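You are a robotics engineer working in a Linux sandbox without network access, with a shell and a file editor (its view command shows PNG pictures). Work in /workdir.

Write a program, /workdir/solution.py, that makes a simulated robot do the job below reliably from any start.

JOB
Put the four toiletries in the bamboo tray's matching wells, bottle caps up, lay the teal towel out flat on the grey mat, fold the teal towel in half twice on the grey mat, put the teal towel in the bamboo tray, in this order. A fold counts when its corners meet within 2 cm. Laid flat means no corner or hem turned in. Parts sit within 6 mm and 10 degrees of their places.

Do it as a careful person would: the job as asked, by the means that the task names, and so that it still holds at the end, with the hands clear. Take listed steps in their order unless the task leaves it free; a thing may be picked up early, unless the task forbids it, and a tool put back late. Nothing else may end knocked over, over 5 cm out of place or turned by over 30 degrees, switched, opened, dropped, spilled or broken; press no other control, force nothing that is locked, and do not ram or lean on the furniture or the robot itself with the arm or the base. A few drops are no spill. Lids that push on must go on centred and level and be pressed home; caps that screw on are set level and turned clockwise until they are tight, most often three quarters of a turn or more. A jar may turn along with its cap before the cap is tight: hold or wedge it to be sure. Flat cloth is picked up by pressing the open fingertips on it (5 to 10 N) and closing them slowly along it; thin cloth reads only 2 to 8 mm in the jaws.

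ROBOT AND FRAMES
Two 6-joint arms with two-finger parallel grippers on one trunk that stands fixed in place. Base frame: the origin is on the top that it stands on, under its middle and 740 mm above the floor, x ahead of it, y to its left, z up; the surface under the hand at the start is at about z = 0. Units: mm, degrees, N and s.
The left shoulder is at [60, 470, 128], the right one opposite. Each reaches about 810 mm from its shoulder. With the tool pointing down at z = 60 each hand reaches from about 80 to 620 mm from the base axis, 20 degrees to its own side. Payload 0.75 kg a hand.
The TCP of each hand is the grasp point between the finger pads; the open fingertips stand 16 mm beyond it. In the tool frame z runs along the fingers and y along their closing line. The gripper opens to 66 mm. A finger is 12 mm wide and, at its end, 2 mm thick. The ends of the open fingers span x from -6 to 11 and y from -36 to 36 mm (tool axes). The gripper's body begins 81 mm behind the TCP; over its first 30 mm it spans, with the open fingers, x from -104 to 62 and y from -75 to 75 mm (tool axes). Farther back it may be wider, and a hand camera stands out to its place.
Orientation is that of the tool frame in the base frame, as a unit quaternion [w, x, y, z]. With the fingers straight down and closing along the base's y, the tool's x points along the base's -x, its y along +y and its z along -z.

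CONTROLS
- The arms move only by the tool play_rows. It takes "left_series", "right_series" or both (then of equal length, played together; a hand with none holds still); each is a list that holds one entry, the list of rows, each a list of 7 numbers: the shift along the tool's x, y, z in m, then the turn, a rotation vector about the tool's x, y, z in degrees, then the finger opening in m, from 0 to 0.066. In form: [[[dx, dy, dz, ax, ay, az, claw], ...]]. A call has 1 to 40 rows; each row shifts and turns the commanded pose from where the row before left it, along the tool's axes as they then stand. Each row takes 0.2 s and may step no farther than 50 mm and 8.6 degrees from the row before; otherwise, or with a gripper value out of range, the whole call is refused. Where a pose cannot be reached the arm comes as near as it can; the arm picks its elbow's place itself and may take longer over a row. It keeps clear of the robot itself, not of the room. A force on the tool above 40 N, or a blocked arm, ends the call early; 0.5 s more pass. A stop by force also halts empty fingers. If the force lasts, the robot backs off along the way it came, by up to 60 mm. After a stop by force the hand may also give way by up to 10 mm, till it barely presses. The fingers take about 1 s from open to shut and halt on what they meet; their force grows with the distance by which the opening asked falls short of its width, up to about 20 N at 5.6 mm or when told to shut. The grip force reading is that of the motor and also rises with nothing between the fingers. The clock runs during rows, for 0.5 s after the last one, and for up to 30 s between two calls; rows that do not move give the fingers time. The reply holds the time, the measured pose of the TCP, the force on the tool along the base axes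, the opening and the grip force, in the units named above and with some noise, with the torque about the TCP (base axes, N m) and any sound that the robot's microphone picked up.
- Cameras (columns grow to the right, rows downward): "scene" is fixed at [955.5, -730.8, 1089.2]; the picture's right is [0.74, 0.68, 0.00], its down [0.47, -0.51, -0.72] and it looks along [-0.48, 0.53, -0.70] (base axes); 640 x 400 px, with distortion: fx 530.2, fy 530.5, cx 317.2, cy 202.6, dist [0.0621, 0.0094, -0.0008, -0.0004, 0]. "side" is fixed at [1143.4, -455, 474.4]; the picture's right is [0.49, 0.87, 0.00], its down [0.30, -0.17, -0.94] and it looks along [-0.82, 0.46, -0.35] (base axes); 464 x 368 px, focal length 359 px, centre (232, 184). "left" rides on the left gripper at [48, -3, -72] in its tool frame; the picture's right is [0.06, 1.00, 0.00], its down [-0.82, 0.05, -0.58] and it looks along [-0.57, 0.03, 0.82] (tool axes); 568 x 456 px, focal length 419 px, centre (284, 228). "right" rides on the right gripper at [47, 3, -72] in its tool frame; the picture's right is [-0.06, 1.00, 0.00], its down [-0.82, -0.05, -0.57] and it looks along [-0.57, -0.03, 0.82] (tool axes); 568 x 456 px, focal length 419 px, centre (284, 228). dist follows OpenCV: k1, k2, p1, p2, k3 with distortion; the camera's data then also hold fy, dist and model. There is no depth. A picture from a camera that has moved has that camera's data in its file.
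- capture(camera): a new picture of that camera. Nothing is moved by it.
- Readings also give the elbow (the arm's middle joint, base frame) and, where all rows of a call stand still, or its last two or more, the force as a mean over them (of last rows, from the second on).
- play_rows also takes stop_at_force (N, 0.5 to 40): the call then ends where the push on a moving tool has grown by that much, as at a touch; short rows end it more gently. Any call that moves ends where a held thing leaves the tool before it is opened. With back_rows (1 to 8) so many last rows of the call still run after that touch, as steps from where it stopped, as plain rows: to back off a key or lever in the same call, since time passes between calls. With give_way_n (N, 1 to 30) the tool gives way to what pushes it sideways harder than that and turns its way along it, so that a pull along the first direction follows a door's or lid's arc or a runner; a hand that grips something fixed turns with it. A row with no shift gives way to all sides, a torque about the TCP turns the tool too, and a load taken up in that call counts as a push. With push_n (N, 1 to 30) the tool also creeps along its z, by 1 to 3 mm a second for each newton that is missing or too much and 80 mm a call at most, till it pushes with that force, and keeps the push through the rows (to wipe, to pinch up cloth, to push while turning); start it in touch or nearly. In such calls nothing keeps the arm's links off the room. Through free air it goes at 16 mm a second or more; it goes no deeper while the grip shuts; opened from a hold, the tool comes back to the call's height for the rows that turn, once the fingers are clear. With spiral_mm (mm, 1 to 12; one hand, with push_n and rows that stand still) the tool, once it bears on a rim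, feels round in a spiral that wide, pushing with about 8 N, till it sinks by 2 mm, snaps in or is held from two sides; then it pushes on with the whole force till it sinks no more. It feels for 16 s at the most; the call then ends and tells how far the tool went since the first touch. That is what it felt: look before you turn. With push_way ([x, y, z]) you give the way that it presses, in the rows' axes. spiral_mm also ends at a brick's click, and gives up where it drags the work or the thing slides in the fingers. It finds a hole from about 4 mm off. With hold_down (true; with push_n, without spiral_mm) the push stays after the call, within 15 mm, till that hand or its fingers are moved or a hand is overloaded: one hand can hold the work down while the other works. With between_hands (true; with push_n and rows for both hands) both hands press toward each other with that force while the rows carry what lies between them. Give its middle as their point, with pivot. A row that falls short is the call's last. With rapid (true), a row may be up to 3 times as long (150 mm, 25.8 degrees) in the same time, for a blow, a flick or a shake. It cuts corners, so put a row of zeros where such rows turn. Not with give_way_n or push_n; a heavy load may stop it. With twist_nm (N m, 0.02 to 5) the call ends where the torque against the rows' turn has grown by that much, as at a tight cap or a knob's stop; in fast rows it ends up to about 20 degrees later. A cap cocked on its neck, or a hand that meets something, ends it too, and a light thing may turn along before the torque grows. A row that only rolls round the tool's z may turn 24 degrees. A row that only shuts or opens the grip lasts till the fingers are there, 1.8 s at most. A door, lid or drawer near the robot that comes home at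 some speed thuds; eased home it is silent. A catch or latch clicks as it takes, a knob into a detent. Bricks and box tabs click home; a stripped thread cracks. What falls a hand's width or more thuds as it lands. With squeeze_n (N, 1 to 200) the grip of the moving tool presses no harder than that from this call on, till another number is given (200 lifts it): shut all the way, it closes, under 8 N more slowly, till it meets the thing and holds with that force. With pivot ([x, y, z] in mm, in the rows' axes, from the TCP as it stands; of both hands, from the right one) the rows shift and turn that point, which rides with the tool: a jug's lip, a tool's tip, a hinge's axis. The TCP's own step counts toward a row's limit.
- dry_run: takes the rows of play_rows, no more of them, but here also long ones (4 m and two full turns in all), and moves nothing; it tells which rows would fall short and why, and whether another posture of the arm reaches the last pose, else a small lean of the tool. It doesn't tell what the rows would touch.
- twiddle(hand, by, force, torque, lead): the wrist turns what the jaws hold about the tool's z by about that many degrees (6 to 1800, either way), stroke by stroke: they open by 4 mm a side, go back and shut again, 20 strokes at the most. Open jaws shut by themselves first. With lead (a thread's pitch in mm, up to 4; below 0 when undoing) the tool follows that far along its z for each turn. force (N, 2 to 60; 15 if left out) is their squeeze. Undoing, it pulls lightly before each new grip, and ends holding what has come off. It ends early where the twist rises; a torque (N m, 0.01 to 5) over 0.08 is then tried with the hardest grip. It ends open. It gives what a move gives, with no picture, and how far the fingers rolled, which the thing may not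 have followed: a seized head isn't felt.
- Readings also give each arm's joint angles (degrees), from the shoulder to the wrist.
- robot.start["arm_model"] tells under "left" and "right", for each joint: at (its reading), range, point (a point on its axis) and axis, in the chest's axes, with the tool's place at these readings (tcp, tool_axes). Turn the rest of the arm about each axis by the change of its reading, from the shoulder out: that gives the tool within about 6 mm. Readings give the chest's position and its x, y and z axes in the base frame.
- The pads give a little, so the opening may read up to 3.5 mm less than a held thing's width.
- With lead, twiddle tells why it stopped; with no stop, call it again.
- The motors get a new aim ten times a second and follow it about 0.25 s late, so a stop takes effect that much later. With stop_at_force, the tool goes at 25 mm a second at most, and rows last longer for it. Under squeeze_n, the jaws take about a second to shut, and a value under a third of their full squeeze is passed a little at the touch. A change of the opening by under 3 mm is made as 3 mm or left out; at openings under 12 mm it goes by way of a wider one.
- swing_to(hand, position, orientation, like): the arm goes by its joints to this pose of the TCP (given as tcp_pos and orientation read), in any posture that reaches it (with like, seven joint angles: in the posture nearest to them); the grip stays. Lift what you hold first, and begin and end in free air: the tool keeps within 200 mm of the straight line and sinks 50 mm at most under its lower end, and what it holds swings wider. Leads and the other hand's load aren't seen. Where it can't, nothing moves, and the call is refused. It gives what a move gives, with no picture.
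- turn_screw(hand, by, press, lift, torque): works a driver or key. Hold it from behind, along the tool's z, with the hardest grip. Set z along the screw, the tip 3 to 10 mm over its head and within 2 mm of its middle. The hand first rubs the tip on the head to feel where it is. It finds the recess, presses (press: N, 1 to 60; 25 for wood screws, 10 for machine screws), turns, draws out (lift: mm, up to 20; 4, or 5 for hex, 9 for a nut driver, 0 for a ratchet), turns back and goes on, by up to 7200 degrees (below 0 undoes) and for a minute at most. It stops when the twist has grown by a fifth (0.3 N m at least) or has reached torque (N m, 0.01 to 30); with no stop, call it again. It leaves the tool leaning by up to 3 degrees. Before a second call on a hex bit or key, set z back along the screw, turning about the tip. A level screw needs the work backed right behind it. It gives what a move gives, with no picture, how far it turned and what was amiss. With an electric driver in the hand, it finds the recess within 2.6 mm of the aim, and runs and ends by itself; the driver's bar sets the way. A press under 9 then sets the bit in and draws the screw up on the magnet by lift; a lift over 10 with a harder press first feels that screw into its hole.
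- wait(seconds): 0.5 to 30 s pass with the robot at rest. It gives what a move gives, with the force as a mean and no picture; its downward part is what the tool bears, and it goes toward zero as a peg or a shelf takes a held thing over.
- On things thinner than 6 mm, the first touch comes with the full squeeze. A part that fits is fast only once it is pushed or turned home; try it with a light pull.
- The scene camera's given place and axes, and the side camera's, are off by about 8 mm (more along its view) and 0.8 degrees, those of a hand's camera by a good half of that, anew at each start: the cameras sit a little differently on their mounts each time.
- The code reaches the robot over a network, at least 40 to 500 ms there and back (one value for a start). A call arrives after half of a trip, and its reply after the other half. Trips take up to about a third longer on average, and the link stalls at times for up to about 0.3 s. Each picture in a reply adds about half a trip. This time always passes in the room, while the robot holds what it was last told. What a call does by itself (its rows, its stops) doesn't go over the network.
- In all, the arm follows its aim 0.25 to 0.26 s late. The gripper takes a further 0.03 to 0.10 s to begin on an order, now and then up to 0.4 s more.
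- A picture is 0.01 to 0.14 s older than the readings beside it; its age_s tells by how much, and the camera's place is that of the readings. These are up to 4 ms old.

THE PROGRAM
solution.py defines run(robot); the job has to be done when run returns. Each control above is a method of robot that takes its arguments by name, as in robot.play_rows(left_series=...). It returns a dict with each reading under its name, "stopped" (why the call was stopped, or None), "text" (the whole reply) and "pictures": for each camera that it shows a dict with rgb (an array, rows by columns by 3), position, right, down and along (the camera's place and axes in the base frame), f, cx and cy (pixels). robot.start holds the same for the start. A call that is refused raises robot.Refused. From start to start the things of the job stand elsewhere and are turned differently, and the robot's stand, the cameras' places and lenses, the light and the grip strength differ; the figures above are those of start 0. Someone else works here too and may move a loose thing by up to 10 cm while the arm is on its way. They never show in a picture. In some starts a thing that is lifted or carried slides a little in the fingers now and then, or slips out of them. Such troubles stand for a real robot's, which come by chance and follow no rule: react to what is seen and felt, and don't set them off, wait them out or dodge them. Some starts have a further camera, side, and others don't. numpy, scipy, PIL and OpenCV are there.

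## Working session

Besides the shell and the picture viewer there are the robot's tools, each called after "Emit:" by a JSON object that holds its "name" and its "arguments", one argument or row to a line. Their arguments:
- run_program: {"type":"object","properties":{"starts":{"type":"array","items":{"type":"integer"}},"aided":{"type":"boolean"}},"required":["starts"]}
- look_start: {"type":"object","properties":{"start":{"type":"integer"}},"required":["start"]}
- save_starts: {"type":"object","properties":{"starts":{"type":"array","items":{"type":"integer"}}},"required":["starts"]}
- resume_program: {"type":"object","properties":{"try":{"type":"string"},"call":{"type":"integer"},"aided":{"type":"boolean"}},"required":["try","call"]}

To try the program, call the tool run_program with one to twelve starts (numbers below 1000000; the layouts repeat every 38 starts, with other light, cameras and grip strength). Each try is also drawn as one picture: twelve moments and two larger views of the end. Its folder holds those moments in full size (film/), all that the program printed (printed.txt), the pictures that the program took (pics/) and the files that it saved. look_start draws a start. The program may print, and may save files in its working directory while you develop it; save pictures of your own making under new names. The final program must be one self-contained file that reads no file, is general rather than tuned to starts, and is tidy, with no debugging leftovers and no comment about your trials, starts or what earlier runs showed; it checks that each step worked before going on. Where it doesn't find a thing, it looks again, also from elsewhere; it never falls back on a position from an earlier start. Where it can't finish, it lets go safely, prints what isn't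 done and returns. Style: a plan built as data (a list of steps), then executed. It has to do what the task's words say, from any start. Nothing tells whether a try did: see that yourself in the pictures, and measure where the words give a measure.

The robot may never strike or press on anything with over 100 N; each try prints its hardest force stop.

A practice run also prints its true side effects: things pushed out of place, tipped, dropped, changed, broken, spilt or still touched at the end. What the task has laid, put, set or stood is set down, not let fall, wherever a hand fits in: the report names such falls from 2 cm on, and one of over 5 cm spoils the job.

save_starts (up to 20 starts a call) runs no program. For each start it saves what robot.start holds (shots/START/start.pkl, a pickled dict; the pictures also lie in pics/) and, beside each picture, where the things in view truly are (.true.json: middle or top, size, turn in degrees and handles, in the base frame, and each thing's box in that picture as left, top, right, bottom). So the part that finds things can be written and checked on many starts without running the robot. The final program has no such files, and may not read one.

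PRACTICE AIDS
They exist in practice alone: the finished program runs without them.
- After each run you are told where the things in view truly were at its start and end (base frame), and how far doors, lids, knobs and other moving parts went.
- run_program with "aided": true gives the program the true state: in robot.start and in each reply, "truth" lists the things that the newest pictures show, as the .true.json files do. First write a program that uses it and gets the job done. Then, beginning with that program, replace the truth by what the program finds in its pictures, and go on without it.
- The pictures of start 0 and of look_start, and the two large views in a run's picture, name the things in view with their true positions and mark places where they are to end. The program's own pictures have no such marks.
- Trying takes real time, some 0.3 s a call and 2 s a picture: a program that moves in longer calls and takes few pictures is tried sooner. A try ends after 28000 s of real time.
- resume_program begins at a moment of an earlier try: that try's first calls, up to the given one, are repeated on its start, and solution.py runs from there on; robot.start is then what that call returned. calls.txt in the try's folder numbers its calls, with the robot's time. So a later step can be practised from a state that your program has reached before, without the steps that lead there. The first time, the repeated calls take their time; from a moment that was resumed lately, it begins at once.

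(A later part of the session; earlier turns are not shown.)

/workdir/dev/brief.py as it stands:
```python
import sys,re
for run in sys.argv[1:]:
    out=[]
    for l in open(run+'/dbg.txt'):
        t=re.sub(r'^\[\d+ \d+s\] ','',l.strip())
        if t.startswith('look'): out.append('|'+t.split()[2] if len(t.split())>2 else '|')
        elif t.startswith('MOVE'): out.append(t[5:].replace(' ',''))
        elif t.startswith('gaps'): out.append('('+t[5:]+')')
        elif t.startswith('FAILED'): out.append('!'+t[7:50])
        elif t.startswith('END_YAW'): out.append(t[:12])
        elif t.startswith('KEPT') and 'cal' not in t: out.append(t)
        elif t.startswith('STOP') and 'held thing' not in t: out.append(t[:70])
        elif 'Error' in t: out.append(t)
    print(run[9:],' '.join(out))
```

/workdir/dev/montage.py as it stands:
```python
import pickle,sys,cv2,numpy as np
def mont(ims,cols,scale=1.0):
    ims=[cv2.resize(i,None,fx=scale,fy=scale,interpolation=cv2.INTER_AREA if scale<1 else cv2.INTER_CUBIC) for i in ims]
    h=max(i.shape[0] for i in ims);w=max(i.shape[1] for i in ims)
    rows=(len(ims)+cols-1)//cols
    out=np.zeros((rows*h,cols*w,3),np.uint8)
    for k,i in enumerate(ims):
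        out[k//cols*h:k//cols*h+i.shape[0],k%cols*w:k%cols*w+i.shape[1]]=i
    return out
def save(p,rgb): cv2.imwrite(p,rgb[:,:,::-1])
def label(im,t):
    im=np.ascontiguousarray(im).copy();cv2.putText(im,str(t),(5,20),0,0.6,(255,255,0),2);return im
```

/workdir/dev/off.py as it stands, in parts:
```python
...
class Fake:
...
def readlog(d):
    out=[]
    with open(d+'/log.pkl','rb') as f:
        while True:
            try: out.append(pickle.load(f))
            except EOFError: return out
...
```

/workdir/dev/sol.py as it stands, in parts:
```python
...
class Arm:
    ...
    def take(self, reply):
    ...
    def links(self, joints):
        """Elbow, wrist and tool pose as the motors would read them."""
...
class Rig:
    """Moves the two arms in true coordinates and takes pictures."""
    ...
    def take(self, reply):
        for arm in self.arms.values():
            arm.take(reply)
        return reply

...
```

Emit:
{"name": "run_program", "arguments": {
  "starts": [62,63,64,65,66,67,68,69,70,71,72,73],
  "aided": true
}}

```text
start 62: the program ran to its end; ended at 627 s after 319 calls; force stops 0; side effects: none; picture: runs/039_start62/film.png
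truly, at the start (base frame, mm): boxed soap middle [587.0, 204.0, 11.0], turned 164.0 degrees; toothpaste carton middle [429.0, 537.0, 38.0], turned 144.0 degrees; little shampoo bottle middle [560.0, 432.0, 39.0], turned -12.0 degrees; little shampoo bottle middle [576.0, 332.0, 39.0], turned -89.0 degrees; teal towel middle [399.0, -403.0, 20.0], its own corners [[427.0, -431.0, 3.0], [360.0, -513.0, 16.0], [344.0, -287.0, 3.0], [534.0, -332.0, 5.0]], 33% lying open; grey mat top [435.0, -80.0, 0.0], turned 90.0 degrees; bamboo tray top [388.0, 341.0, 6.0], turned 90.0 degrees; bamboo tray middle [388.0, 310.0, 12.0], turned 90.0 degrees
truly, at the end (base frame, mm): boxed soap middle [472.0, 208.0, 27.0], turned 90.0 degrees; toothpaste carton middle [398.0, 209.0, 44.0], turned 90.0 degrees; little shampoo bottle middle [343.0, 209.0, 45.0], turned -43.0 degrees; little shampoo bottle middle [286.0, 209.0, 45.0], turned -89.0 degrees; teal towel middle [392.0, 347.0, 20.0], its own corners [[294.0, 276.0, 9.0], [292.0, 282.0, 14.0], [293.0, 277.0, 19.0], [297.0, 274.0, 25.0]], 26% lying open; grey mat top [435.0, -80.0, 0.0], turned 90.0 degrees; bamboo tray top [388.0, 341.0, 6.0], turned 90.0 degrees; bamboo tray middle [388.0, 310.0, 12.0], turned 90.0 degrees
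done: find the mat and the tray
put the toiletries in their wells: the fingers did not close on the soap
done: put the toiletries in their wells
done: lay the towel out flat on the mat
done: fold the towel in half
done: fold the towel in half again
done: put the towel in the tray
done: leave the toiletries in their wells

start 63: the program ran to its end; ended at 858 s after 470 calls; force stops 0; side effects: none; picture: runs/039_start63/film.png
truly, at the start (base frame, mm): boxed soap middle [565.0, 237.0, 11.0], turned -5.0 degrees; toothpaste carton middle [458.0, 536.0, 38.0], turned -37.0 degrees; little shampoo bottle middle [628.0, 216.0, 39.0], turned 138.0 degrees; little shampoo bottle middle [588.0, 384.0, 39.0], turned -22.0 degrees; teal towel middle [443.0, -355.0, 21.0], its own corners [[472.0, -383.0, 3.0], [405.0, -462.0, 11.0], [388.0, -227.0, 3.0], [566.0, -297.0, 3.0]], 32% lying open; grey mat top [435.0, -80.0, 0.0], turned 90.0 degrees; bamboo tray top [388.0, 341.0, 6.0], turned 90.0 degrees; bamboo tray middle [388.0, 310.0, 12.0], turned 90.0 degrees
truly, at the end (base frame, mm): boxed soap middle [472.0, 208.0, 27.0], turned -90.0 degrees; toothpaste carton middle [397.0, 208.0, 44.0], turned -90.0 degrees; little shampoo bottle middle [344.0, 208.0, 45.0], turned 17.0 degrees; little shampoo bottle middle [285.0, 209.0, 45.0], turned -47.0 degrees; teal towel middle [358.0, -62.0, 12.0], its own corners [[289.0, 33.0, 9.0], [289.0, 34.0, 3.0], [291.0, 29.0, 22.0], [294.0, 46.0, 17.0]], 27% lying open; grey mat top [435.0, -80.0, 0.0], turned 90.0 degrees; bamboo tray top [388.0, 341.0, 6.0], turned 90.0 degrees; bamboo tray middle [388.0, 310.0, 12.0], turned 90.0 degrees; tea service leaflet middle [-176.0, -40.0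, 133.0], turned -90.0 degrees
done: find the mat and the tray
done: put the toiletries in their wells
done: lay the towel out flat on the mat
done: fold the towel in half
to do again: fold the towel in half
to do again: lay the towel out flat on the mat
lay the towel out flat on the mat: the fingers hold more than one layer
done: lay the towel out flat on the mat
done: fold the towel in half
done: fold the towel in half again

start 64: the program ran to its end; ended at 784 s after 389 calls; force stops 0; side effects: none; picture: runs/039_start64/film.png
truly, at the start (base frame, mm): boxed soap middle [586.0, 168.0, 11.0], turned 39.0 degrees; toothpaste carton middle [616.0, 270.0, 38.0], turned 162.0 degrees; little shampoo bottle middle [606.0, 477.0, 39.0], turned -22.0 degrees; little shampoo bottle middle [582.0, 338.0, 39.0], turned -127.0 degrees; teal towel middle [385.0, -356.0, 20.0], its own corners [[407.0, -393.0, 3.0], [303.0, -448.0, 21.0], [357.0, -215.0, 3.0], [516.0, -336.0, 3.0]], 33% lying open; grey mat top [435.0, -80.0, 0.0], turned 90.0 degrees; bamboo tray top [388.0, 341.0, 6.0], turned 90.0 degrees; bamboo tray middle [388.0, 310.0, 12.0], turned 90.0 degrees
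truly, at the end (base frame, mm): boxed soap middle [472.0, 209.0, 27.0], turned 90.0 degrees; toothpaste carton middle [396.0, 208.0, 44.0], turned 90.0 degrees; little shampoo bottle middle [344.0, 208.0, 45.0], turned -21.0 degrees; little shampoo bottle middle [287.0, 209.0, 45.0], turned -157.0 degrees; teal towel middle [397.0, 346.0, 20.0], its own corners [[302.0, 275.0, 28.0], [295.0, 284.0, 18.0], [298.0, 279.0, 14.0], [302.0, 278.0, 9.0]], 26% lying open; grey mat top [435.0, -80.0, 0.0], turned 90.0 degrees; bamboo tray top [388.0, 341.0, 6.0], turned 90.0 degrees; bamboo tray middle [388.0, 310.0, 12.0], turned 90.0 degrees
done: find the mat and the tray
done: put the toiletries in their wells
done: lay the towel out flat on the mat
done: fold the towel in half
done: fold the towel in half again
done: put the towel in the tray
done: leave the toiletries in their wells

start 65: the program ran to its end; ended at 858 s after 439 calls; force stops 0; side effects: none; picture: runs/039_start65/film.png
truly, at the start (base frame, mm): boxed soap middle [599.0, 287.0, 11.0], turned -82.0 degrees; toothpaste carton middle [595.0, 409.0, 38.0], turned -36.0 degrees; little shampoo bottle middle [569.0, 500.0, 39.0], turned 177.0 degrees; little shampoo bottle middle [469.0, 628.0, 39.0], turned 161.0 degrees; teal towel middle [444.0, -298.0, 21.0], its own corners [[475.0, -319.0, 3.0], [413.0, -407.0, 14.0], [385.0, -176.0, 3.0], [578.0, -245.0, 3.0]], 31% lying open; grey mat top [435.0, 20.0, 0.0], turned 90.0 degrees; bamboo tray top [388.0, 441.0, 6.0], turned 90.0 degrees; bamboo tray middle [388.0, 410.0, 12.0], turned 90.0 degrees
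truly, at the end (base frame, mm): boxed soap middle [472.0, 308.0, 27.0], turned -90.0 degrees; toothpaste carton middle [397.0, 309.0, 44.0], turned -90.0 degrees; little shampoo bottle middle [287.0, 307.0, 45.0], turned 147.0 degrees; little shampoo bottle middle [344.0, 301.0, 47.0], turned 73.0 degrees; teal towel middle [422.0, 22.0, 3.0], its own corners [[278.0, -185.0, 3.0], [548.0, -175.0, 3.0], [559.0, 232.0, 7.0], [274.0, 227.0, 4.0]], 99% lying open; grey mat top [435.0, 20.0, 0.0], turned 90.0 degrees; bamboo tray top [388.0, 441.0, 6.0], turned 90.0 degrees; bamboo tray middle [388.0, 410.0, 12.0], turned 90.0 degrees
done: find the mat and the tray
done: put the toiletries in their wells
done: lay the towel out flat on the mat
done: fold the towel in half
done: fold the towel in half again
to do again: fold the towel in half again
to do again: fold the towel in half
to do again: lay the towel out flat on the mat
lay the towel out flat on the mat: the left hand has no hold on the towel
lay the towel out flat on the mat: the fingers hold more than one layer
lay the towel out flat on the mat: the fingers hold more than one layer
done: lay the towel out flat on the mat

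start 66: the program ran to its end; ended at 538 s after 315 calls; force stops 1, the hardest at 40 N; side effects: none; picture: runs/039_start66/film.png
truly, at the start (base frame, mm): boxed soap middle [530.0, 334.0, 11.0], turned -65.0 degrees; toothpaste carton middle [530.0, 628.0, 38.0], turned -156.0 degrees; little shampoo bottle middle [512.0, 517.0, 39.0], turned -173.0 degrees; little shampoo bottle middle [534.0, 440.0, 39.0], turned 144.0 degrees; teal towel middle [340.0, -344.0, 20.0], its own corners [[363.0, -382.0, 3.0], [259.0, -434.0, 17.0], [321.0, -210.0, 4.0], [477.0, -330.0, 3.0]], 33% lying open; grey mat top [385.0, 20.0, 0.0], turned 90.0 degrees; bamboo tray top [338.0, 441.0, 6.0], turned 90.0 degrees; bamboo tray middle [338.0, 410.0, 12.0], turned 90.0 degrees
truly, at the end (base frame, mm): boxed soap middle [421.0, 310.0, 27.0], turned -90.0 degrees; toothpaste carton middle [347.0, 309.0, 44.0], turned 90.0 degrees; little shampoo bottle middle [294.0, 309.0, 45.0], turned 142.0 degrees; little shampoo bottle middle [236.0, 308.0, 45.0], turned 69.0 degrees; teal towel middle [337.0, 445.0, 21.0], its own corners [[240.0, 375.0, 9.0], [236.0, 374.0, 14.0], [242.0, 371.0, 21.0], [250.0, 372.0, 31.0]], 25% lying open; grey mat top [385.0, 20.0, 0.0], turned 90.0 degrees; bamboo tray top [338.0, 441.0, 6.0], turned 90.0 degrees; bamboo tray middle [338.0, 410.0, 12.0], turned 90.0 degrees
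done: find the mat and the tray
done: put the toiletries in their wells
lay the towel out flat on the mat: the fingers hold more than one layer
done: lay the towel out flat on the mat
done: fold the towel in half
done: fold the towel in half again
put the towel in the tray: left hand out of reach, approached as far as the arm can: row 22 (row 22: the arm would meet the robot's body; short by 8.0 mm and 3.0 degrees)
done: put the towel in the tray
done: leave the toiletries in their wells

start 67: the program ran to its end; ended at 590 s after 351 calls; force stops 0; side effects: none; picture: runs/039_start67/film.png
truly, at the start (base frame, mm): boxed soap middle [571.0, 201.0, 11.0], turned -173.0 degrees; toothpaste carton middle [576.0, 278.0, 38.0], turned 122.0 degrees; little shampoo bottle middle [482.0, 505.0, 39.0], turned 121.0 degrees; little shampoo bottle middle [579.0, 470.0, 39.0], turned 105.0 degrees; teal towel middle [455.0, -472.0, 20.0], its own corners [[483.0, -505.0, 3.0], [415.0, -579.0, 7.0], [401.0, -345.0, 3.0], [601.0, -418.0, 3.0]], 35% lying open; grey mat top [435.0, -80.0, 0.0], turned 90.0 degrees; bamboo tray top [388.0, 341.0, 6.0], turned 90.0 degrees; bamboo tray middle [388.0, 310.0, 12.0], turned 90.0 degrees
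truly, at the end (base frame, mm): boxed soap middle [474.0, 208.0, 27.0], turned 90.0 degrees; toothpaste carton middle [396.0, 210.0, 44.0], turned 90.0 degrees; little shampoo bottle middle [344.0, 209.0, 45.0], turned 31.0 degrees; little shampoo bottle middle [285.0, 208.0, 45.0], turned 91.0 degrees; teal towel middle [394.0, 345.0, 21.0], its own corners [[294.0, 276.0, 19.0], [303.0, 272.0, 28.0], [298.0, 275.0, 9.0], [297.0, 273.0, 14.0]], 25% lying open; grey mat top [435.0, -80.0, 0.0], turned 90.0 degrees; bamboo tray top [388.0, 341.0, 6.0], turned 90.0 degrees; bamboo tray middle [388.0, 310.0, 12.0], turned 90.0 degrees
done: find the mat and the tray
done: put the toiletries in their wells
done: lay the towel out flat on the mat
done: fold the towel in half
done: fold the towel in half again
done: put the towel in the tray
done: leave the toiletries in their wells

start 68: the program ran to its end; ended at 629 s after 365 calls; force stops 0; side effects: none; picture: runs/039_start68/film.png
truly, at the start (base frame, mm): boxed soap middle [568.0, 205.0, 11.0], turned 176.0 degrees; toothpaste carton middle [603.0, 295.0, 38.0], turned 137.0 degrees; little shampoo bottle middle [549.0, 518.0, 39.0], turned -135.0 degrees; little shampoo bottle middle [604.0, 379.0, 39.0], turned -76.0 degrees; teal towel middle [461.0, -388.0, 20.0], its own corners [[486.0, -422.0, 3.0], [404.0, -488.0, 12.0], [427.0, -250.0, 3.0], [596.0, -361.0, 3.0]], 32% lying open; grey mat top [435.0, -80.0, 0.0], turned 90.0 degrees; bamboo tray top [388.0, 341.0, 6.0], turned 90.0 degrees; bamboo tray middle [388.0, 310.0, 12.0], turned 90.0 degrees
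truly, at the end (base frame, mm): boxed soap middle [473.0, 208.0, 27.0], turned 90.0 degrees; toothpaste carton middle [395.0, 208.0, 44.0], turned 90.0 degrees; little shampoo bottle middle [342.0, 208.0, 45.0], turned 135.0 degrees; little shampoo bottle middle [287.0, 208.0, 45.0], turned -105.0 degrees; teal towel middle [393.0, 341.0, 20.0], its own corners [[291.0, 274.0, 9.0], [295.0, 272.0, 14.0], [291.0, 282.0, 20.0], [300.0, 271.0, 30.0]], 26% lying open; grey mat top [435.0, -80.0, 0.0], turned 90.0 degrees; bamboo tray top [388.0, 341.0, 6.0], turned 90.0 degrees; bamboo tray middle [388.0, 310.0, 12.0], turned 90.0 degrees
done: find the mat and the tray
done: put the toiletries in their wells
lay the towel out flat on the mat: the fingers hold more than one layer
lay the towel out flat on the mat: the left hand has no hold on the towel
done: lay the towel out flat on the mat
done: fold the towel in half
done: fold the towel in half again
done: put the towel in the tray
done: leave the toiletries in their wells

start 69: the program ran to its end; ended at 487 s after 297 calls; force stops 0; side effects: none; picture: runs/039_start69/film.png
truly, at the start (base frame, mm): boxed soap middle [532.0, 303.0, 11.0], turned -136.0 degrees; toothpaste carton middle [526.0, 558.0, 38.0], turned -31.0 degrees; little shampoo bottle middle [460.0, 597.0, 39.0], turned -82.0 degrees; little shampoo bottle middle [531.0, 381.0, 39.0], turned 8.0 degrees; teal towel middle [385.0, -242.0, 20.0], its own corners [[399.0, -282.0, 3.0], [299.0, -322.0, 13.0], [394.0, -112.0, 4.0], [536.0, -252.0, 3.0]], 34% lying open; grey mat top [385.0, 20.0, 0.0], turned 90.0 degrees; bamboo tray top [338.0, 441.0, 6.0], turned 90.0 degrees; bamboo tray middle [338.0,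 410.0, 12.0], turned 90.0 degrees
truly, at the end (base frame, mm): boxed soap middle [421.0, 308.0, 27.0], turned -90.0 degrees; toothpaste carton middle [346.0, 309.0, 44.0], turned -90.0 degrees; little shampoo bottle middle [293.0, 308.0, 45.0], turned -157.0 degrees; little shampoo bottle middle [237.0, 309.0, 45.0], turned -7.0 degrees; teal towel middle [339.0, 441.0, 20.0], its own corners [[244.0, 368.0, 12.0], [256.0, 356.0, 9.0], [253.0, 361.0, 26.0], [242.0, 365.0, 21.0]], 27% lying open; grey mat top [385.0, 20.0, 0.0], turned 90.0 degrees; bamboo tray top [338.0, 441.0, 6.0], turned 90.0 degrees; bamboo tray middle [338.0, 410.0, 12.0], turned 90.0 degrees
done: find the mat and the tray
done: put the toiletries in their wells
lay the towel out flat on the mat: the fingers hold more than one layer
done: lay the towel out flat on the mat
done: fold the towel in half
done: fold the towel in half again
put the towel in the tray: left hand out of reach, approached as far as the arm can: row 23 (row 23: the arm would meet the robot's body; short by 5.0 mm and 1.0 degrees)
done: put the towel in the tray
done: leave the toiletries in their wells

start 70: the program ran to its end; ended at 546 s after 323 calls; force stops 0; side effects: none; picture: runs/039_start70/film.png
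truly, at the start (base frame, mm): boxed soap middle [577.0, 331.0, 11.0], turned 141.0 degrees; toothpaste carton middle [631.0, 453.0, 38.0], turned 94.0 degrees; little shampoo bottle middle [583.0, 448.0, 39.0], turned 113.0 degrees; little shampoo bottle middle [575.0, 546.0, 39.0], turned 21.0 degrees; teal towel middle [427.0, -330.0, 20.0], its own corners [[438.0, -371.0, 3.0], [335.0, -399.0, 14.0], [450.0, -201.0, 3.0], [566.0, -355.0, 3.0]], 33% lying open; grey mat top [435.0, 20.0, 0.0], turned 90.0 degrees; bamboo tray top [388.0, 441.0, 6.0], turned 90.0 degrees; bamboo tray middle [388.0, 410.0, 12.0], turned 90.0 degrees
truly, at the end (base frame, mm): boxed soap middle [472.0, 309.0, 27.0], turned 91.0 degrees; toothpaste carton middle [397.0, 309.0, 44.0], turned 90.0 degrees; little shampoo bottle middle [287.0, 308.0, 45.0], turned 83.0 degrees; little shampoo bottle middle [343.0, 309.0, 45.0], turned -24.0 degrees; teal towel middle [396.0, 443.0, 20.0], its own corners [[295.0, 377.0, 19.0], [306.0, 370.0, 27.0], [296.0, 372.0, 9.0], [299.0, 371.0, 15.0]], 26% lying open; grey mat top [435.0, 20.0, 0.0], turned 90.0 degrees; bamboo tray top [388.0, 441.0, 6.0], turned 90.0 degrees; bamboo tray middle [388.0, 410.0, 12.0], turned 90.0 degrees
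done: find the mat and the tray
done: put the toiletries in their wells
lay the towel out flat on the mat: the fingers hold more than one layer
done: lay the towel out flat on the mat
done: fold the towel in half
done: fold the towel in half again
done: put the towel in the tray
done: leave the toiletries in their wells

start 71: the program ran to its end; ended at 683 s after 364 calls; force stops 0; side effects: none; picture: runs/039_start71/film.png
truly, at the start (base frame, mm): boxed soap middle [495.0, 202.0, 11.0], turned -13.0 degrees; toothpaste carton middle [578.0, 601.0, 38.0], turned 80.0 degrees; little shampoo bottle middle [613.0, 275.0, 39.0], turned -55.0 degrees; little shampoo bottle middle [592.0, 530.0, 39.0], turned 107.0 degrees; teal towel middle [401.0, -327.0, 20.0], its own corners [[406.0, -362.0, 3.0], [298.0, -379.0, 10.0], [431.0, -193.0, 3.0], [532.0, -369.0, 3.0]], 33% lying open; grey mat top [435.0, 20.0, 0.0], turned 90.0 degrees; bamboo tray top [388.0, 441.0, 6.0], turned 90.0 degrees; bamboo tray middle [388.0, 410.0, 12.0], turned 90.0 degrees
truly, at the end (base frame, mm): boxed soap middle [473.0, 308.0, 27.0], turned 90.0 degrees; toothpaste carton middle [398.0, 309.0, 44.0], turned 90.0 degrees; little shampoo bottle middle [287.0, 308.0, 45.0], turned -69.0 degrees; little shampoo bottle middle [344.0, 309.0, 45.0], turned 32.0 degrees; teal towel middle [392.0, 442.0, 20.0], its own corners [[292.0, 376.0, 20.0], [301.0, 369.0, 23.0], [294.0, 371.0, 9.0], [295.0, 372.0, 15.0]], 25% lying open; grey mat top [435.0, 20.0, 0.0], turned 90.0 degrees; bamboo tray top [388.0, 441.0, 6.0], turned 90.0 degrees; bamboo tray middle [388.0, 410.0, 12.0], turned 90.0 degrees
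done: find the mat and the tray
put the toiletries in their wells: the fingers did not close on the soap
done: put the toiletries in their wells
done: lay the towel out flat on the mat
done: fold the towel in half
done: fold the towel in half again
done: put the towel in the tray
done: leave the toiletries in their wells

start 72: the program ran to its end; ended at 646 s after 375 calls; force stops 0; side effects: none; picture: runs/039_start72/film.png
truly, at the start (base frame, mm): boxed soap middle [579.0, 219.0, 11.0], turned 159.0 degrees; toothpaste carton middle [553.0, 474.0, 38.0], turned -91.0 degrees; little shampoo bottle middle [588.0, 563.0, 39.0], turned 42.0 degrees; little shampoo bottle middle [632.0, 361.0, 39.0], turned 108.0 degrees; teal towel middle [395.0, -310.0, 20.0], its own corners [[423.0, -337.0, 3.0], [349.0, -417.0, 13.0], [347.0, -190.0, 3.0], [532.0, -260.0, 3.0]], 33% lying open; grey mat top [435.0, -30.0, 0.0], turned 90.0 degrees; bamboo tray top [388.0, 391.0, 6.0], turned 90.0 degrees; bamboo tray middle [388.0, 360.0, 12.0], turned 90.0 degrees
truly, at the end (base frame, mm): boxed soap middle [473.0, 258.0, 27.0], turned 90.0 degrees; toothpaste carton middle [396.0, 259.0, 44.0], turned -90.0 degrees; little shampoo bottle middle [342.0, 259.0, 45.0], turned -49.0 degrees; little shampoo bottle middle [286.0, 258.0, 45.0], turned 78.0 degrees; teal towel middle [388.0, 393.0, 21.0], its own corners [[295.0, 318.0, 20.0], [304.0, 314.0, 26.0], [292.0, 319.0, 9.0], [295.0, 316.0, 14.0]], 25% lying open; grey mat top [435.0, -30.0, 0.0], turned 90.0 degrees; bamboo tray top [388.0, 391.0, 6.0], turned 90.0 degrees; bamboo tray middle [388.0, 360.0, 12.0], turned 90.0 degrees
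done: find the mat and the tray
done: put the toiletries in their wells
done: lay the towel out flat on the mat
done: fold the towel in half
done: fold the towel in half again
done: put the towel in the tray
done: leave the toiletries in their wells

start 73: the program ran to its end; ended at 876 s after 445 calls; force stops 0; side effects: none; picture: runs/039_start73/film.png
truly, at the start (base frame, mm): boxed soap middle [580.0, 166.0, 11.0], turned 118.0 degrees; toothpaste carton middle [593.0, 336.0, 38.0], turned 122.0 degrees; little shampoo bottle middle [603.0, 466.0, 39.0], turned -49.0 degrees; little shampoo bottle middle [594.0, 245.0, 39.0], turned -4.0 degrees; teal towel middle [364.0, -398.0, 21.0], its own corners [[394.0, -422.0, 3.0], [329.0, -506.0, 10.0], [311.0, -279.0, 3.0], [497.0, -347.0, 3.0]], 32% lying open; grey mat top [435.0, -80.0, 0.0], turned 90.0 degrees; bamboo tray top [388.0, 341.0, 6.0], turned 90.0 degrees; bamboo tray middle [388.0, 310.0, 12.0], turned 90.0 degrees
truly, at the end (base frame, mm): boxed soap middle [474.0, 207.0, 27.0], turned 90.0 degrees; toothpaste carton middle [396.0, 210.0, 44.0], turned 90.0 degrees; little shampoo bottle middle [344.0, 209.0, 45.0], turned -138.0 degrees; little shampoo bottle middle [285.0, 208.0, 45.0], turned -19.0 degrees; teal towel middle [333.0, -257.0, 13.0], its own corners [[380.0, -359.0, 3.0], [335.0, -376.0, 2.0], [284.0, -110.0, 23.0], [254.0, -61.0, 3.0]], 41% lying open; grey mat top [435.0, -80.0, 0.0], turned 90.0 degrees; bamboo tray top [388.0, 341.0, 6.0], turned 90.0 degrees; bamboo tray middle [388.0, 310.0, 12.0], turned 90.0 degrees; tea service leaflet middle [-176.0, -40.0, 133.0], turned -90.0 degrees
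done: find the mat and the tray
done: put the toiletries in their wells
lay the towel out flat on the mat: the fingers hold more than one layer
done: lay the towel out flat on the mat
to do again: lay the towel out flat on the mat
done: lay the towel out flat on the mat
done: fold the towel in half
to do again: fold the towel in half
to do again: lay the towel out flat on the mat
lay the towel out flat on the mat: the fingers hold more than one layer
lay the towel out flat on the mat: the fingers hold more than one layer
lay the towel out flat on the mat: the fingers hold more than one layer
lay the towel out flat on the mat: the fingers hold more than one layer
```

```bash
cd /workdir && python3 dev/brief.py runs/039_* | cut -c1-900; for r in runs/039_*; do echo == $r; grep -E "overshoot|setback|DONE (fold|put the towel)|BACK" $r/dbg.txt | sed -E 's/DONE fold the towel in half/F/; s/pairs//' | cut -c1-90 | tr '\n' ' '; echo; done
```

```text
start62 !the fingers did not close on the soap |0.33 draw (4.4) |0.54 diagonal (4.4 4.4) |0.57 spread-1[27,38] (3.9 6.7) |0.82 spread1[27,26] (4.1 3.9) |0.99 (4.1 4.1) |0.52 (9.7) |0.49 |0.27 |0.27 (11.5) |0.26
start63 |0.32 draw (4.7) |0.51 diagonal (4.3 4.3) |0.59 spread-1[26,38] (4.0 4.0) |0.89 spread-1[27,52] (4.3 4.0) |1.0 (4.0 4.0) |0.51 (6.1) |0.48 |0.26 draw (9.7) !the fingers hold more than one layer |0.26 draw (6.1) |0.29 draw (6.5) |0.58 diagonal (8.6 3.6) |0.61 spread1[38,26] (7.9 3.6) |0.61 spread-1[38,27] (3.2 4.0) |0.7 spread-1[26,51] (4.3 4.3) |0.79 spread1[27,27] (5.0 4.0) |1.0 (4.0 4.0) |0.51 (5.8) |0.49 |0.27
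start64 |0.33 draw (3.9) |0.5 draw (3.9) |0.68 diagonal (4.1 3.9) |0.58 draw (4.6) |0.41 diagonal (4.4 4.4) |0.58 spread-1[26,38] (2.5 8.5) |0.87 spread-1[27,52] (3.0 4.1) |0.94 spread1[27,26] (3.7 8.3) |0.97 spread-1[26,26] (4.1 3.9) |1.0 (4.8 3.9) |0.52 (6.2) |0.5 |0.27 |0.27 (11.7) |0.26
start65 |0.31 draw (4.2) |0.49 diagonal (4.2 4.2) |0.58 spread-1[26,38] (3.8 6.4) |0.74 spread-1[27,52] (4.0 4.2) |0.92 spread1[27,26] (4.0 3.8) |1.0 (4.0 4.0) |0.51 (7.2) |0.48 |0.27 |0.27 (11.8) |0.25 fetch (0.0) !the left hand has no hold on the towel |0.25 fetch (4.4) |0.29 draw (8.0) !the fingers hold more than one layer |0.28 draw (8.0) !the fingers hold more than one layer |0.29 draw (8.4) |0.39 draw (4.0) |0.56 spread-1[27,27] (4.0 4.4) |0.95 spread-1[26,28] (4.0 4.0) |0.99
start66 |0.33 draw STOP stopped in row 1 (right hand): the force on the tool passed its l (10.2) !the fingers hold more than one layer |0.35 draw (3.8) |0.44 diagonal (8.0 4.5) |0.45 spread-1[27,38] (3.8 3.8) |0.95 spread1[26,27] (4.8 3.8) |0.99 (5.1 4.2) |0.52 (7.7) |0.49 |0.26 |0.26 (11.2) !left hand out of reach, approached as far a |0.25
start67 |0.35 draw (4.3) |0.44 draw (3.8) |0.6 diagonal (3.5 4.1) |0.57 spread-1[26,38] (3.8 6.7) |0.81 spread-1[27,48] (4.1 4.1) |0.95 spread-1[27,26] (4.1 2.6) |0.99 spread1[26,27] (4.1 4.1) |1.0 (3.8 4.1) |0.52 (6.1) |0.48 |0.26 |0.26 (11.0) |0.25
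start68 |0.32 draw (9.2) !the fingers hold more than one layer |0.33 draw (2.3) |0.49 diagonal (0.0 6.7) !the left hand has no hold on the towel |0.47 diagonal (4.4 10.6) |0.42 spread-1[27,38] (3.9 6.4) |0.73 spread1[26,51] (3.9 4.1) |0.91 spread-1[27,27] (3.9 3.2) |0.95 spread1[27,27] (3.9 4.4) |1.0 (3.9 4.1) |0.51 (6.2) |0.5 |0.26 |0.26 (11.7) |0.26
start69 |0.34 draw (10.9) !the fingers hold more than one layer |0.35 draw (3.9) |0.47 spread-1[28,27] (3.9 4.7) |0.62 spread1[27,27] (3.9 3.9) |0.92 spread-1[28,27] (3.9 3.6) |0.99 (4.4 3.9) |0.51 (6.8) |0.49 |0.26 |0.26 (9.9) !left hand out of reach, approached as far a |0.27
start70 |0.33 draw (9.1) !the fingers hold more than one layer |0.34 draw (4.6) |0.54 diagonal (4.2 4.2) |0.55 spread-1[38,27] (6.5 4.2) |0.91 spread-1[51,27] (4.2 4.2) |0.98 spread-1[27,27] (4.2 4.2) |1.0 (4.2 4.2) |0.53 (6.5) |0.5 |0.27 |0.27 (11.4) |0.26
start71 !the fingers did not close on the soap |0.33 draw (4.6) |0.45 draw (4.5) |0.54 diagonal (4.3 4.0) |0.53 spread-1[27,38] (4.6 4.2) |0.85 spread1[27,52] (4.2 4.2) |0.89 spread-1[27,52] (4.6 4.3) |0.98 spread-1[26,27] (4.6 4.5) |1.0 (4.2 4.3) |0.51 (6.2) |0.5 |0.27 |0.27 (12.3) |0.25
start72 |0.33 draw (4.2) |0.5 diagonal (3.8 4.2) |0.59 spread-1[27,38] (4.2 7.2) |0.76 spread-1[27,52] (4.2 6.8) |0.79 draw (4.2) |0.44 diagonal (4.2 4.2) |0.6 spread-1[38,26] (7.2 3.8) |0.89 spread-1[52,27] (3.8 4.2) |1.0 (4.2 4.2) |0.52 (8.0) |0.48 |0.26 |0.26 (11.4) |0.25
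start73 |0.32 draw (7.9) !the fingers hold more than one layer |0.33 draw (4.0) |0.47 diagonal (6.3 4.0) |0.57 spread-1[26,38] (4.0 4.3) |0.88 spread-1[27,51] (4.1 5.4) |0.92 spread1[26,52] (3.4 4.7) |1.0 (3.8 4.1) |0.51 spread-1[27,27] (3.8 3.8) |0.97 (3.6 4.0) |0.5 (7.2) |0.48 |0.27 draw (9.7) !the fingers hold more than one layer |0.26 draw (8.1) !the fingers hold more than one layer |0.25 draw (8.8) |0.26 draw (7.9) !the fingers hold more than one layer |0.26 draw (10.6) !the fingers hold more than one layer |0.26 draw (8.3) |0.44 draw (5.2) |0.41
== runs/039_start62
[253 506s] overshoot 0.97 -1.26 [253 506s] F  [5, 409, 417, 408, 416, 8] [275 547s] overshoot 1.01 [275 547s] setback 5.38 [275 547s] F again  [4, 2, 3, 3, 4, 1] [275 547s] setback 5.38 [309 612s] setback in tray 4.78 True [309 612s] DONE put the towel in the tray  [6, 1, 4, 5, 9, 5] 
== runs/039_start63
[231 402s] overshoot -1.8 8.4 [231 402s] F  [1, 407, 418, 406, 417, 17] [254 437s] overshoot 17.69 [254 437s] setback 14.52 [254 437s] BACK fold the towel in half [254 437s] BACK lay the towel out flat on the mat [448 824s] overshoot -0.09 -2.52 [448 824s] F  [2, 419, 414, 417, 412, 5] [470 857s] overshoot 2.71 [470 857s] setback 8.58 [470 857s] F again  [1, 4, 14, 5, 13, 17] [470 857s] setback 8.58 
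== runs/039_start64
[322 665s] overshoot -1.34 -1.15 [322 665s] F  [9, 417, 417, 410, 410, 3] [345 705s] overshoot 5.76 [345 705s] setback 10.48 [345 705s] F again  [9, 4, 6, 8, 10, 3] [345 705s] setback 10.48 [379 769s] setback in tray 9.66 True [379 769s] DONE put the towel in the tray  [11, 6, 3, 6, 9, 4] 
== runs/039_start65
[239 448s] overshoot -3.16 -1.69 [239 448s] F  [3, 409, 416, 412, 419, 7] [261 488s] overshoot 3.36 [261 488s] setback 9.24 [261 488s] F again  [3, 3, 5, 2, 8, 7] [261 488s] setback 9.24 [295 551s] setback in tray 17.04 True [295 551s] setback 3.0 [295 551s] BACK fold the towel in half again [295 551s] setback 3.0 [295 551s] BACK fold the towel in half [295 551s] BACK lay the towel out flat on the mat 
== runs/039_start66
[252 435s] overshoot 0.48 -2.03 [252 435s] F  [4, 407, 417, 409, 419, 11] [274 472s] overshoot 3.57 [274 472s] setback 10.52 [274 472s] F again  [2, 2, 4, 4, 6, 5] [274 472s] setback 10.52 [305 525s] setback in tray 9.19 True [305 525s] DONE put the towel in the tray  [4, 4, 10, 7, 14, 8] 
== runs/039_start67
[285 489s] overshoot -0.12 0.91 [285 489s] F  [9, 409, 410, 418, 419, 5] [307 522s] overshoot 3.87 [307 522s] setback 10.46 [307 522s] F again  [8, 8, 4, 4, 4, 4] [307 522s] setback 10.46 [341 579s] setback in tray 8.16 True [341 579s] DONE put the towel in the tray  [10, 4, 4, 6, 6, 2] 
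== runs/039_start68
[299 520s] overshoot -3.07 -0.35 [299 520s] F  [3, 407, 416, 405, 414, 12] [321 560s] overshoot 2.26 [321 560s] setback 6.47 [321 560s] F again  [4, 10, 2, 14, 5, 9] [321 560s] setback 6.47 [355 617s] setback in tray 10.31 True [355 617s] DONE put the towel in the tray  [4, 8, 9, 11, 5, 14] 
== runs/039_start69
[234 388s] overshoot -2.56 -1.78 [234 388s] F  [7, 421, 414, 418, 411, 7] [256 423s] overshoot 6.74 [256 423s] setback 9.87 [256 423s] F again  [4, 6, 4, 3, 8, 10] [256 423s] setback 9.87 [287 476s] setback in tray 8.67 True [287 476s] DONE put the towel in the tray  [17, 11, 4, 6, 17, 12] 
== runs/039_start70
[257 440s] overshoot -2.91 -0.1 [257 440s] F  [8, 410, 409, 417, 416, 5] [279 477s] overshoot 3.0 [279 477s] setback 8.45 [279 477s] F again  [9, 8, 6, 6, 4, 2] [279 477s] setback 8.45 [313 534s] setback in tray 3.59 True [313 534s] DONE put the towel in the tray  [13, 5, 7, 10, 7, 3] 
== runs/039_start71
[298 562s] overshoot -3.11 -0.66 [298 562s] F  [13, 408, 407, 418, 417, 5] [320 607s] overshoot 2.62 [320 607s] setback 8.82 [320 607s] F again  [8, 7, 4, 4, 4, 3] [320 607s] setback 8.82 [354 670s] setback in tray 10.97 True [354 670s] DONE put the towel in the tray  [11, 5, 5, 7, 7, 1] 
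== runs/039_start72
[309 544s] overshoot -3.35 -1.88 [309 544s] F  [8, 410, 410, 417, 417, 0] [331 579s] overshoot 3.96 [331 579s] setback 10.2 [331 579s] F again  [8, 2, 3, 7, 5, 3] [331 579s] setback 10.2 [365 634s] setback in tray 12.08 True [365 634s] DONE put the towel in the tray  [10, 3, 2, 13, 9, 4] 
== runs/039_start73
[259 495s] overshoot 2.14 21.79 [259 495s] BACK lay the towel out flat on the mat [304 589s] overshoot -2.03 10.6 [304 589s] F  [6, 411, 402, 417, 408, 17] [326 626s] overshoot 18.58 [326 626s] setback 18.37 [326 626s] BACK fold the towel in half [326 626s] BACK lay the towel out flat on the mat 
```

```bash
cd /workdir && for s in 63 73; do grep -E "\] (near|held|overshoot|pressed|shut|pinch left.*right)" runs/039_start$s/dbg.txt | grep -B8 overshoot | grep -E "near|held|overshoot" | cut -c1-220; done; echo; for s in 62 67 70; do grep -E "\] (near|held|overshoot)" runs/039_start$s/dbg.txt | head -4| cut -c1-220; done; echo; grep -A12 "DONE fold the towel in half again" runs/039_start65/dbg.txt | cut -c1-260; grep -A16 "DONE fold the towel in half again" runs/039_start66/dbg.txt | cut -c1-260
```

```text
[221 391s] near left [297. 121.] [292.4 120. ] [[294, 123, 7], [366, 118, 81], [358, -282, 99], [282, -295, 3]]
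[222 391s] near right [ 283.2 -296.7] [ 278. -296.] [[294, 123, 7], [366, 118, 81], [358, -282, 99], [282, -295, 3]]
[224 394s] held [[293, 123, 7], [322, 122, 27], [304, -285, 47], [281, -295, 3]] [323.9 104.3  20.4] [ 312.  -272.6   21.5]
[231 402s] overshoot -1.8 8.4
[247 430s] held [[286, 43, 6], [287, 42, 17], [292, -17, 41], [329, -39, 30]] [356.2   1.8  30.7] [289.   38.4   0. ]
[254 437s] overshoot 17.69
[438 813s] near left [305.  123.9] [295.6 122.3] [[373, 123, 78], [293, 124, 3], [303, -293, 3], [376, -266, 94]]
[439 813s] near right [ 303.9 -294.1] [ 299.2 -297.1] [[373, 124, 78], [293, 124, 3], [303, -293, 3], [376, -266, 94]]
[441 816s] held [[325, 123, 28], [293, 124, 3], [302, -293, 3], [326, -275, 45]] [326.7 106.5  23.2] [ 333.2 -271.9   22.1]
[448 824s] overshoot -0.09 -2.52
[463 850s] held [[289, 33, 12], [289, 34, 3], [311, -41, 38], [301, -23, 45]] [360.4  -1.6  29.4] [290.5  29.3   0. ]
[470 857s] overshoot 2.71
[249 483s] near left [292.8 123.5] [290.1 125.6] [[292, 123, 3], [362, 111, 93], [367, -276, 81], [292, -295, 3]]
[250 483s] near right [ 299.  -294.5] [ 296.  -295.6] [[292, 123, 3], [362, 111, 93], [366, -276, 81], [292, -295, 3]]
[252 486s] held [[292, 123, 4], [310, 119, 47], [323, -284, 32], [292, -295, 3]] [318.2 105.4  24.7] [ 328.4 -269.    23.8]
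[259 495s] overshoot 2.14 21.79
[294 577s] near left [289.8 132.1] [282. 130.] [[358, 123, 77], [286, 131, 3], [297, -286, 4], [365, -272, 85]]
[295 577s] near right [ 297.  -285.9] [ 301.1 -284. ] [[358, 123, 77], [286, 131, 3], [297, -286, 4], [365, -272, 85]]
[297 580s] held [[309, 122, 36], [286, 131, 3], [297, -286, 4], [328, -273, 36]] [313.9 113.5  22.1] [ 334.7 -259.2   23.2]
[304 589s] overshoot -2.03 10.6
[319 619s] held [[292, 37, 9], [290, 42, 3], [307, -17, 26], [292, -11, 42]] [359.8   8.4  30. ] [290.2  38.5   0. ]
[326 626s] overshoot 18.58

[243 493s] near left [302.7 126. ] [299.6 126.3] [[299, 126, 6], [373, 119, 81], [378, -281, 81], [307, -291, 4]]
[244 493s] near right [ 303. -292.] [ 304.3 -291.3] [[299, 126, 6], [373, 119, 81], [378, -281, 81], [307, -291, 4]]
[246 497s] held [[298, 126, 6], [328, 124, 29], [337, -283, 32], [307, -291, 4]] [328.9 111.4  20.9] [ 337.4 -266.    21. ]
[253 506s] overshoot 0.97 -1.26
[275 478s] near left [309.2 131.9] [299.1 129.1] [[376, -278, 74], [299, -289, 3], [294, 129, 3], [376, 126, 79]]
[276 478s] near right [ 308.7 -286.1] [ 305.5 -286.6] [[376, -278, 74], [299, -289, 3], [294, 129, 3], [376, 126, 79]]
[278 481s] held [[332, -278, 23], [299, -288, 3], [293, 129, 3], [322, 129, 28]] [328.4 115.7  21.4] [ 337.9 -261.5   22. ]
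[285 489s] overshoot -0.12 0.91
[247 428s] near left [296.9 232.1] [290.4 232. ] [[369, -180, 76], [291, -187, 4], [292, 230, 5], [366, 231, 77]]
[248 428s] near right [ 297.9 -185.9] [ 292.  -184.5] [[369, -180, 76], [291, -187, 4], [292, 230, 5], [366, 231, 77]]
[250 431s] held [[324, -180, 24], [291, -187, 4], [292, 230, 5], [322, 231, 25]] [322.  217.1  21.5] [ 325.5 -160.5   21.4]
[257 440s] overshoot -2.91 -0.1

[261 488s] DONE fold the towel in half again pairs [3, 3, 5, 2, 8, 7]
[261 488s] setback 9.24
[261 488s] oblong? [204.9 149.9 194.6 149.4] 7.22 [87, 100, 96, 99] [3.  5.  1.7 1.1] 0.26
[265 494s] follow [0.1 0.4] 281
[268 498s] caught? right 0.0
[270 498s] look open 0.27 top 40.0 own [[311, 37, 3], [311, 40, 9], [313, 39, 15], [313, 32, 31]] seen [(302, -173, 86), (454, 31, 90), (313, 35, 99), (442, -164, 100)]
[270 498s] pinch left [339.  16.   7.] [-0.  -0.2 -1. ] 0
[273 510s] pressed [0.  1.7 0.8]
[273 510s] scoop [0.  1.7 0.8] 15.5
[274 512s] scooped [-0.6  1.6  0.1] 0.7 24.8
[277 516s] shut left 24.0 7.7
[280 521s] gaps 11.8
[284 533s] hanging [[483, 428, 221], [481, 427, 228], [495, 420, 256], [500, 417, 255]]
[274 472s] DONE fold the towel in half again pairs [2, 2, 4, 4, 6, 5]
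[274 472s] setback 10.52
[274 472s] oblong? [207.9 144.6 197.8 146.1] 3.45 [88, 99, 92, 93] [2.6 4.7 2.7 1.9] 0.25
[278 477s] follow [-0.5  0.2] 283
[283 480s] look open 0.26 top 42.0 own [[252, 38, 3], [253, 40, 9], [250, 37, 15], [254, 34, 26]] seen [(395, 40, 86), (251, -169, 90), (252, 37, 95), (388, -160, 98)]
[283 480s] pinch left [278.  18.   7.] [-0.  -0.2 -1. ] 0
[286 491s] pressed [-0.5  0.9  0.8]
[286 491s] scoop [-0.5  0.9  0.8] 15.7
[287 492s] scooped [-1.1 -0.3  0.4] 1.2 24.6
[290 495s] shut left 24.0 6.5
[293 500s] gaps 11.2
[297 512s] hanging [[433, 429, 221], [433, 429, 230], [438, 412, 255], [449, 421, 258]]
[298 517s] FAILED left hand out of reach, approached as far as the arm can: row 22 (row 22: the arm would meet the robot's body; short by 8.0 mm and 3.0 degrees)
[305 525s] look open 0.25 top 43.0 own [[240, 375, 9], [236, 374, 14], [242, 371, 21], [250, 372, 31]] seen [(238, 375, 89), (435, 385, 98), (247, 501, 116)]
[305 525s] setback in tray 9.19 True
[305 525s] oblong? [130.2 201.8 133.7 174.6] 13.56 [93, 94, 107, 116] [6.3 4.9 6.2 0. ] 0.24
[305 525s] KEPT step5.pkl call 305
```

```bash
cd /workdir && cat dev/calls.py dev/lastpic.py dev/heldpics.py; grep -n "robot's body" -B3 -A3 runs/039_start66/calls.txt | cut -c1-400 | head -30
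```

```text
import sys; sys.path.insert(0,'/workdir/dev')
from off import *
L=readlog(sys.argv[1]); t=None
for i in range(int(sys.argv[2])-1,int(sys.argv[3])+1):
    n,kw,d=L[i]
    if 'time_s' not in d: continue
    rows={h:kw[h+'_series'][0] for h in HANDS if h+'_series' in kw}
    print(i,n,d['time_s'],'rows',[(h[0],len(r),round(r[-1][6]*1000)) for h,r in rows.items()],*[(h[0],d[h+'_tcp_pos'][2],'gap',d[h+'_finger_gap'],'F',d[h+'_wrist_force'][2],'g',d[h+'_grip_force']) for h in HANDS],(d['stopped'] or '')[:40])
import sys; sys.path.insert(0,'/workdir/dev')
from off import *
ims=[]
for run in sys.argv[1:]:
    V=views_of(run,0,('left','scene'))
    for cam in ('scene','left'):
        i,v,t,d=[v for v in V if v[1].camera==cam][-1]; c=[x for x in t if 'tray' in x['name'] and 'top' in x][0]['top']
        p=v.project(np.array([c[0],c[1]-15,20.])); r=85 if cam=='scene' else 230
        im=cv2.getRectSubPix(np.clip(v.rgb*1.4,0,255).astype(np.uint8),(2*r,int(1.6*r)),tuple(map(float,p))); ims.append(label(cv2.resize(im,(375,300),interpolation=cv2.INTER_CUBIC),f'{run} {i}'))
save('/workdir/view/b.png',mont(ims,4))
import sys; sys.path.insert(0,'/workdir/dev')
from off import *
ims=[]
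for a in sys.argv[1:]:
    run,c=a.split(':'); c=int(c); V=[v for v in views_of(run,c-9) if v[0]<=c and v[1].camera=='scene']
    tray=pickle.load(open(f'/workdir/runs/{run}/cal.pkl','rb'))['tray']
    row=[]
    for i,v,t,d in [V[0],V[-1]]:
        p=v.project(np.array([tray[0]-30,tray[1]+10,40.])); r=60
        im=cv2.getRectSubPix(np.clip(d['pictures']['scene']['rgb']*1.3,0,255).astype(np.uint8),(2*r,int(1.6*r)),tuple(map(float,p))); row.append(cv2.resize(im,(400,320),interpolation=cv2.INTER_CUBIC))
    ims.append(label(np.hstack(row[-2:]),a[4:]))
save('/workdir/view/b.png',mont(ims,2))
```

```bash
cd /workdir && cat > /tmp/a.py <<'E'
import sys; sys.path.insert(0,'/workdir/dev')
from off import *
for run,calls in (('039_start66',(297,298,299)),('039_start69',(279,280,281)),('039_start62',(301,302)),('039_start70',(305,306))):
    L=readlog('runs/'+run); g=Rig(Fake(L[0][2])); a=g.arms['left']
    for c in calls:
        n,kw,d=L[c]
        if 'left_orientation' not in d: continue
        g.take(d); e,w,T=a.links(a.joints); e2,w2,T2=a.links(d['state']['cmd']['left'])
        print(run,c,n,len(kw.get('left_series',[[]])[0]),np.degrees(a.joints).round(),'elbow',e.round(),'wrist',w.round(),'tcp',T[:3,3].round(),'x',T[:3,0].round(2),'z',T[:3,2].round(2),'shoulder',a.shoulder,[ (k,v) for k,v in d.items() if 'reach' in k])
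    del L
E
timeout 300 python3 /tmp/a.py; grep -A8 "hanging \[\[48" runs/039_start65/dbg.txt | cut -c1-260; grep -h "robot's body" runs/0*/printed.txt | sort | uniq -c | cut -c1-250
```

```text
039_start66 298 play_rows 24 [ 43. -27. 162. -56.  32.   0.] elbow [ -1. 527. 422.] wrist [155. 382. 211.] tcp [273. 393.  50.] x [-0.05  1.    0.03] z [ 0.59  0.05 -0.81] shoulder [ 60. 470. 128.] [('left hand out of reach, approached as far as the arm can', "row 22 (row 22: the arm would meet the robot's body; short by 8.0 mm and 3.0 degrees)")]
039_start66 299 play_rows 2 [ 43. -27. 162. -56.  32.   0.] elbow [ -1. 526. 422.] wrist [155. 382. 211.] tcp [273. 393.  50.] x [-0.05  1.    0.03] z [ 0.59  0.05 -0.81] shoulder [ 60. 470. 128.] []
039_start69 280 play_rows 24 [ 41. -26. 163. -66.  30.   8.] elbow [  1. 521. 424.] wrist [155. 388. 203.] tcp [280. 400.  48.] x [-0.05  1.    0.04] z [ 0.63  0.06 -0.78] shoulder [ 60. 470. 128.] [('left hand out of reach, approached as far as the arm can', "row 23 (row 23: the arm would meet the robot's body; short by 5.0 mm and 1.0 degrees)")]
039_start69 281 play_rows 2 [ 41. -26. 163. -66.  30.   8.] elbow [  2. 521. 424.] wrist [154. 388. 202.] tcp [280. 400.  47.] x [-0.05  1.    0.04] z [ 0.63  0.06 -0.78] shoulder [ 60. 470. 128.] []
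039_start62 301 play_rows 2 [ 52.  -3. 145. -76.  34.  24.] elbow [ 86. 436. 431.] wrist [199. 291. 194.] tcp [333. 293.  46.] x [0.03 1.   0.04] z [ 0.67  0.01 -0.74] shoulder [ 60. 470. 128.] []
039_start62 302 play_rows 7 [ 55. -19. 140. -52.  46.  -3.] elbow [ 37. 503. 431.] wrist [183. 292. 275.] tcp [319. 297. 128.] x [0.01 1.   0.05] z [ 0.68  0.03 -0.74] shoulder [ 60. 470. 128.] []
039_start70 305 play_rows 2 [ 28. -16. 157. -75.  19.   9.] elbow [ 37. 482. 433.] wrist [204. 394. 200.] tcp [327. 399.  42.] x [-0.05  1.   -0.01] z [ 0.61  0.02 -0.79] shoulder [ 60. 470. 128.] []
039_start70 306 play_rows 7 [ 27. -28. 141. -20.  46. -50.] elbow [-18. 510. 421.] wrist [227. 384. 301.] tcp [315. 395. 122.] x [-0.03  1.    0.05] z [ 0.44  0.05 -0.9 ] shoulder [ 60. 470. 128.] []
[284 533s] hanging [[483, 428, 221], [481, 427, 228], [495, 420, 256], [500, 417, 255]]
[286 539s] held [[329, 373, 25], [322, 375, 31], [317, 379, 61], [321, 379, 66]]
[291 548s] caught? right 0.02
[293 548s] look open 0.25 top 42.0 own [[293, 370, 9], [292, 370, 15], [292, 373, 22], [306, 369, 34]] seen [(486, 387, 89), (294, 376, 90), (300, 505, 97), (469, 523, 98)]
[295 551s] setback in tray 17.04 True
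[295 551s] oblong? [131.  208.  142.3 185. ] 5.54 [91, 92, 96, 101] [1.4 2.3 2.9 0.8] 0.23
[295 551s] setback 3.0
[295 551s] BACK fold the towel in half again
[295 551s] setback 3.0
      1 put the towel in the tray: left hand out of reach, approached as far as the arm can: row 22 (row 22: the arm would meet the robot's body; short by 8.0 mm and 3.0 degrees)
      1 put the towel in the tray: left hand out of reach, approached as far as the arm can: row 23 (row 23: the arm would meet the robot's body; short by 5.0 mm and 1.0 degrees)
```

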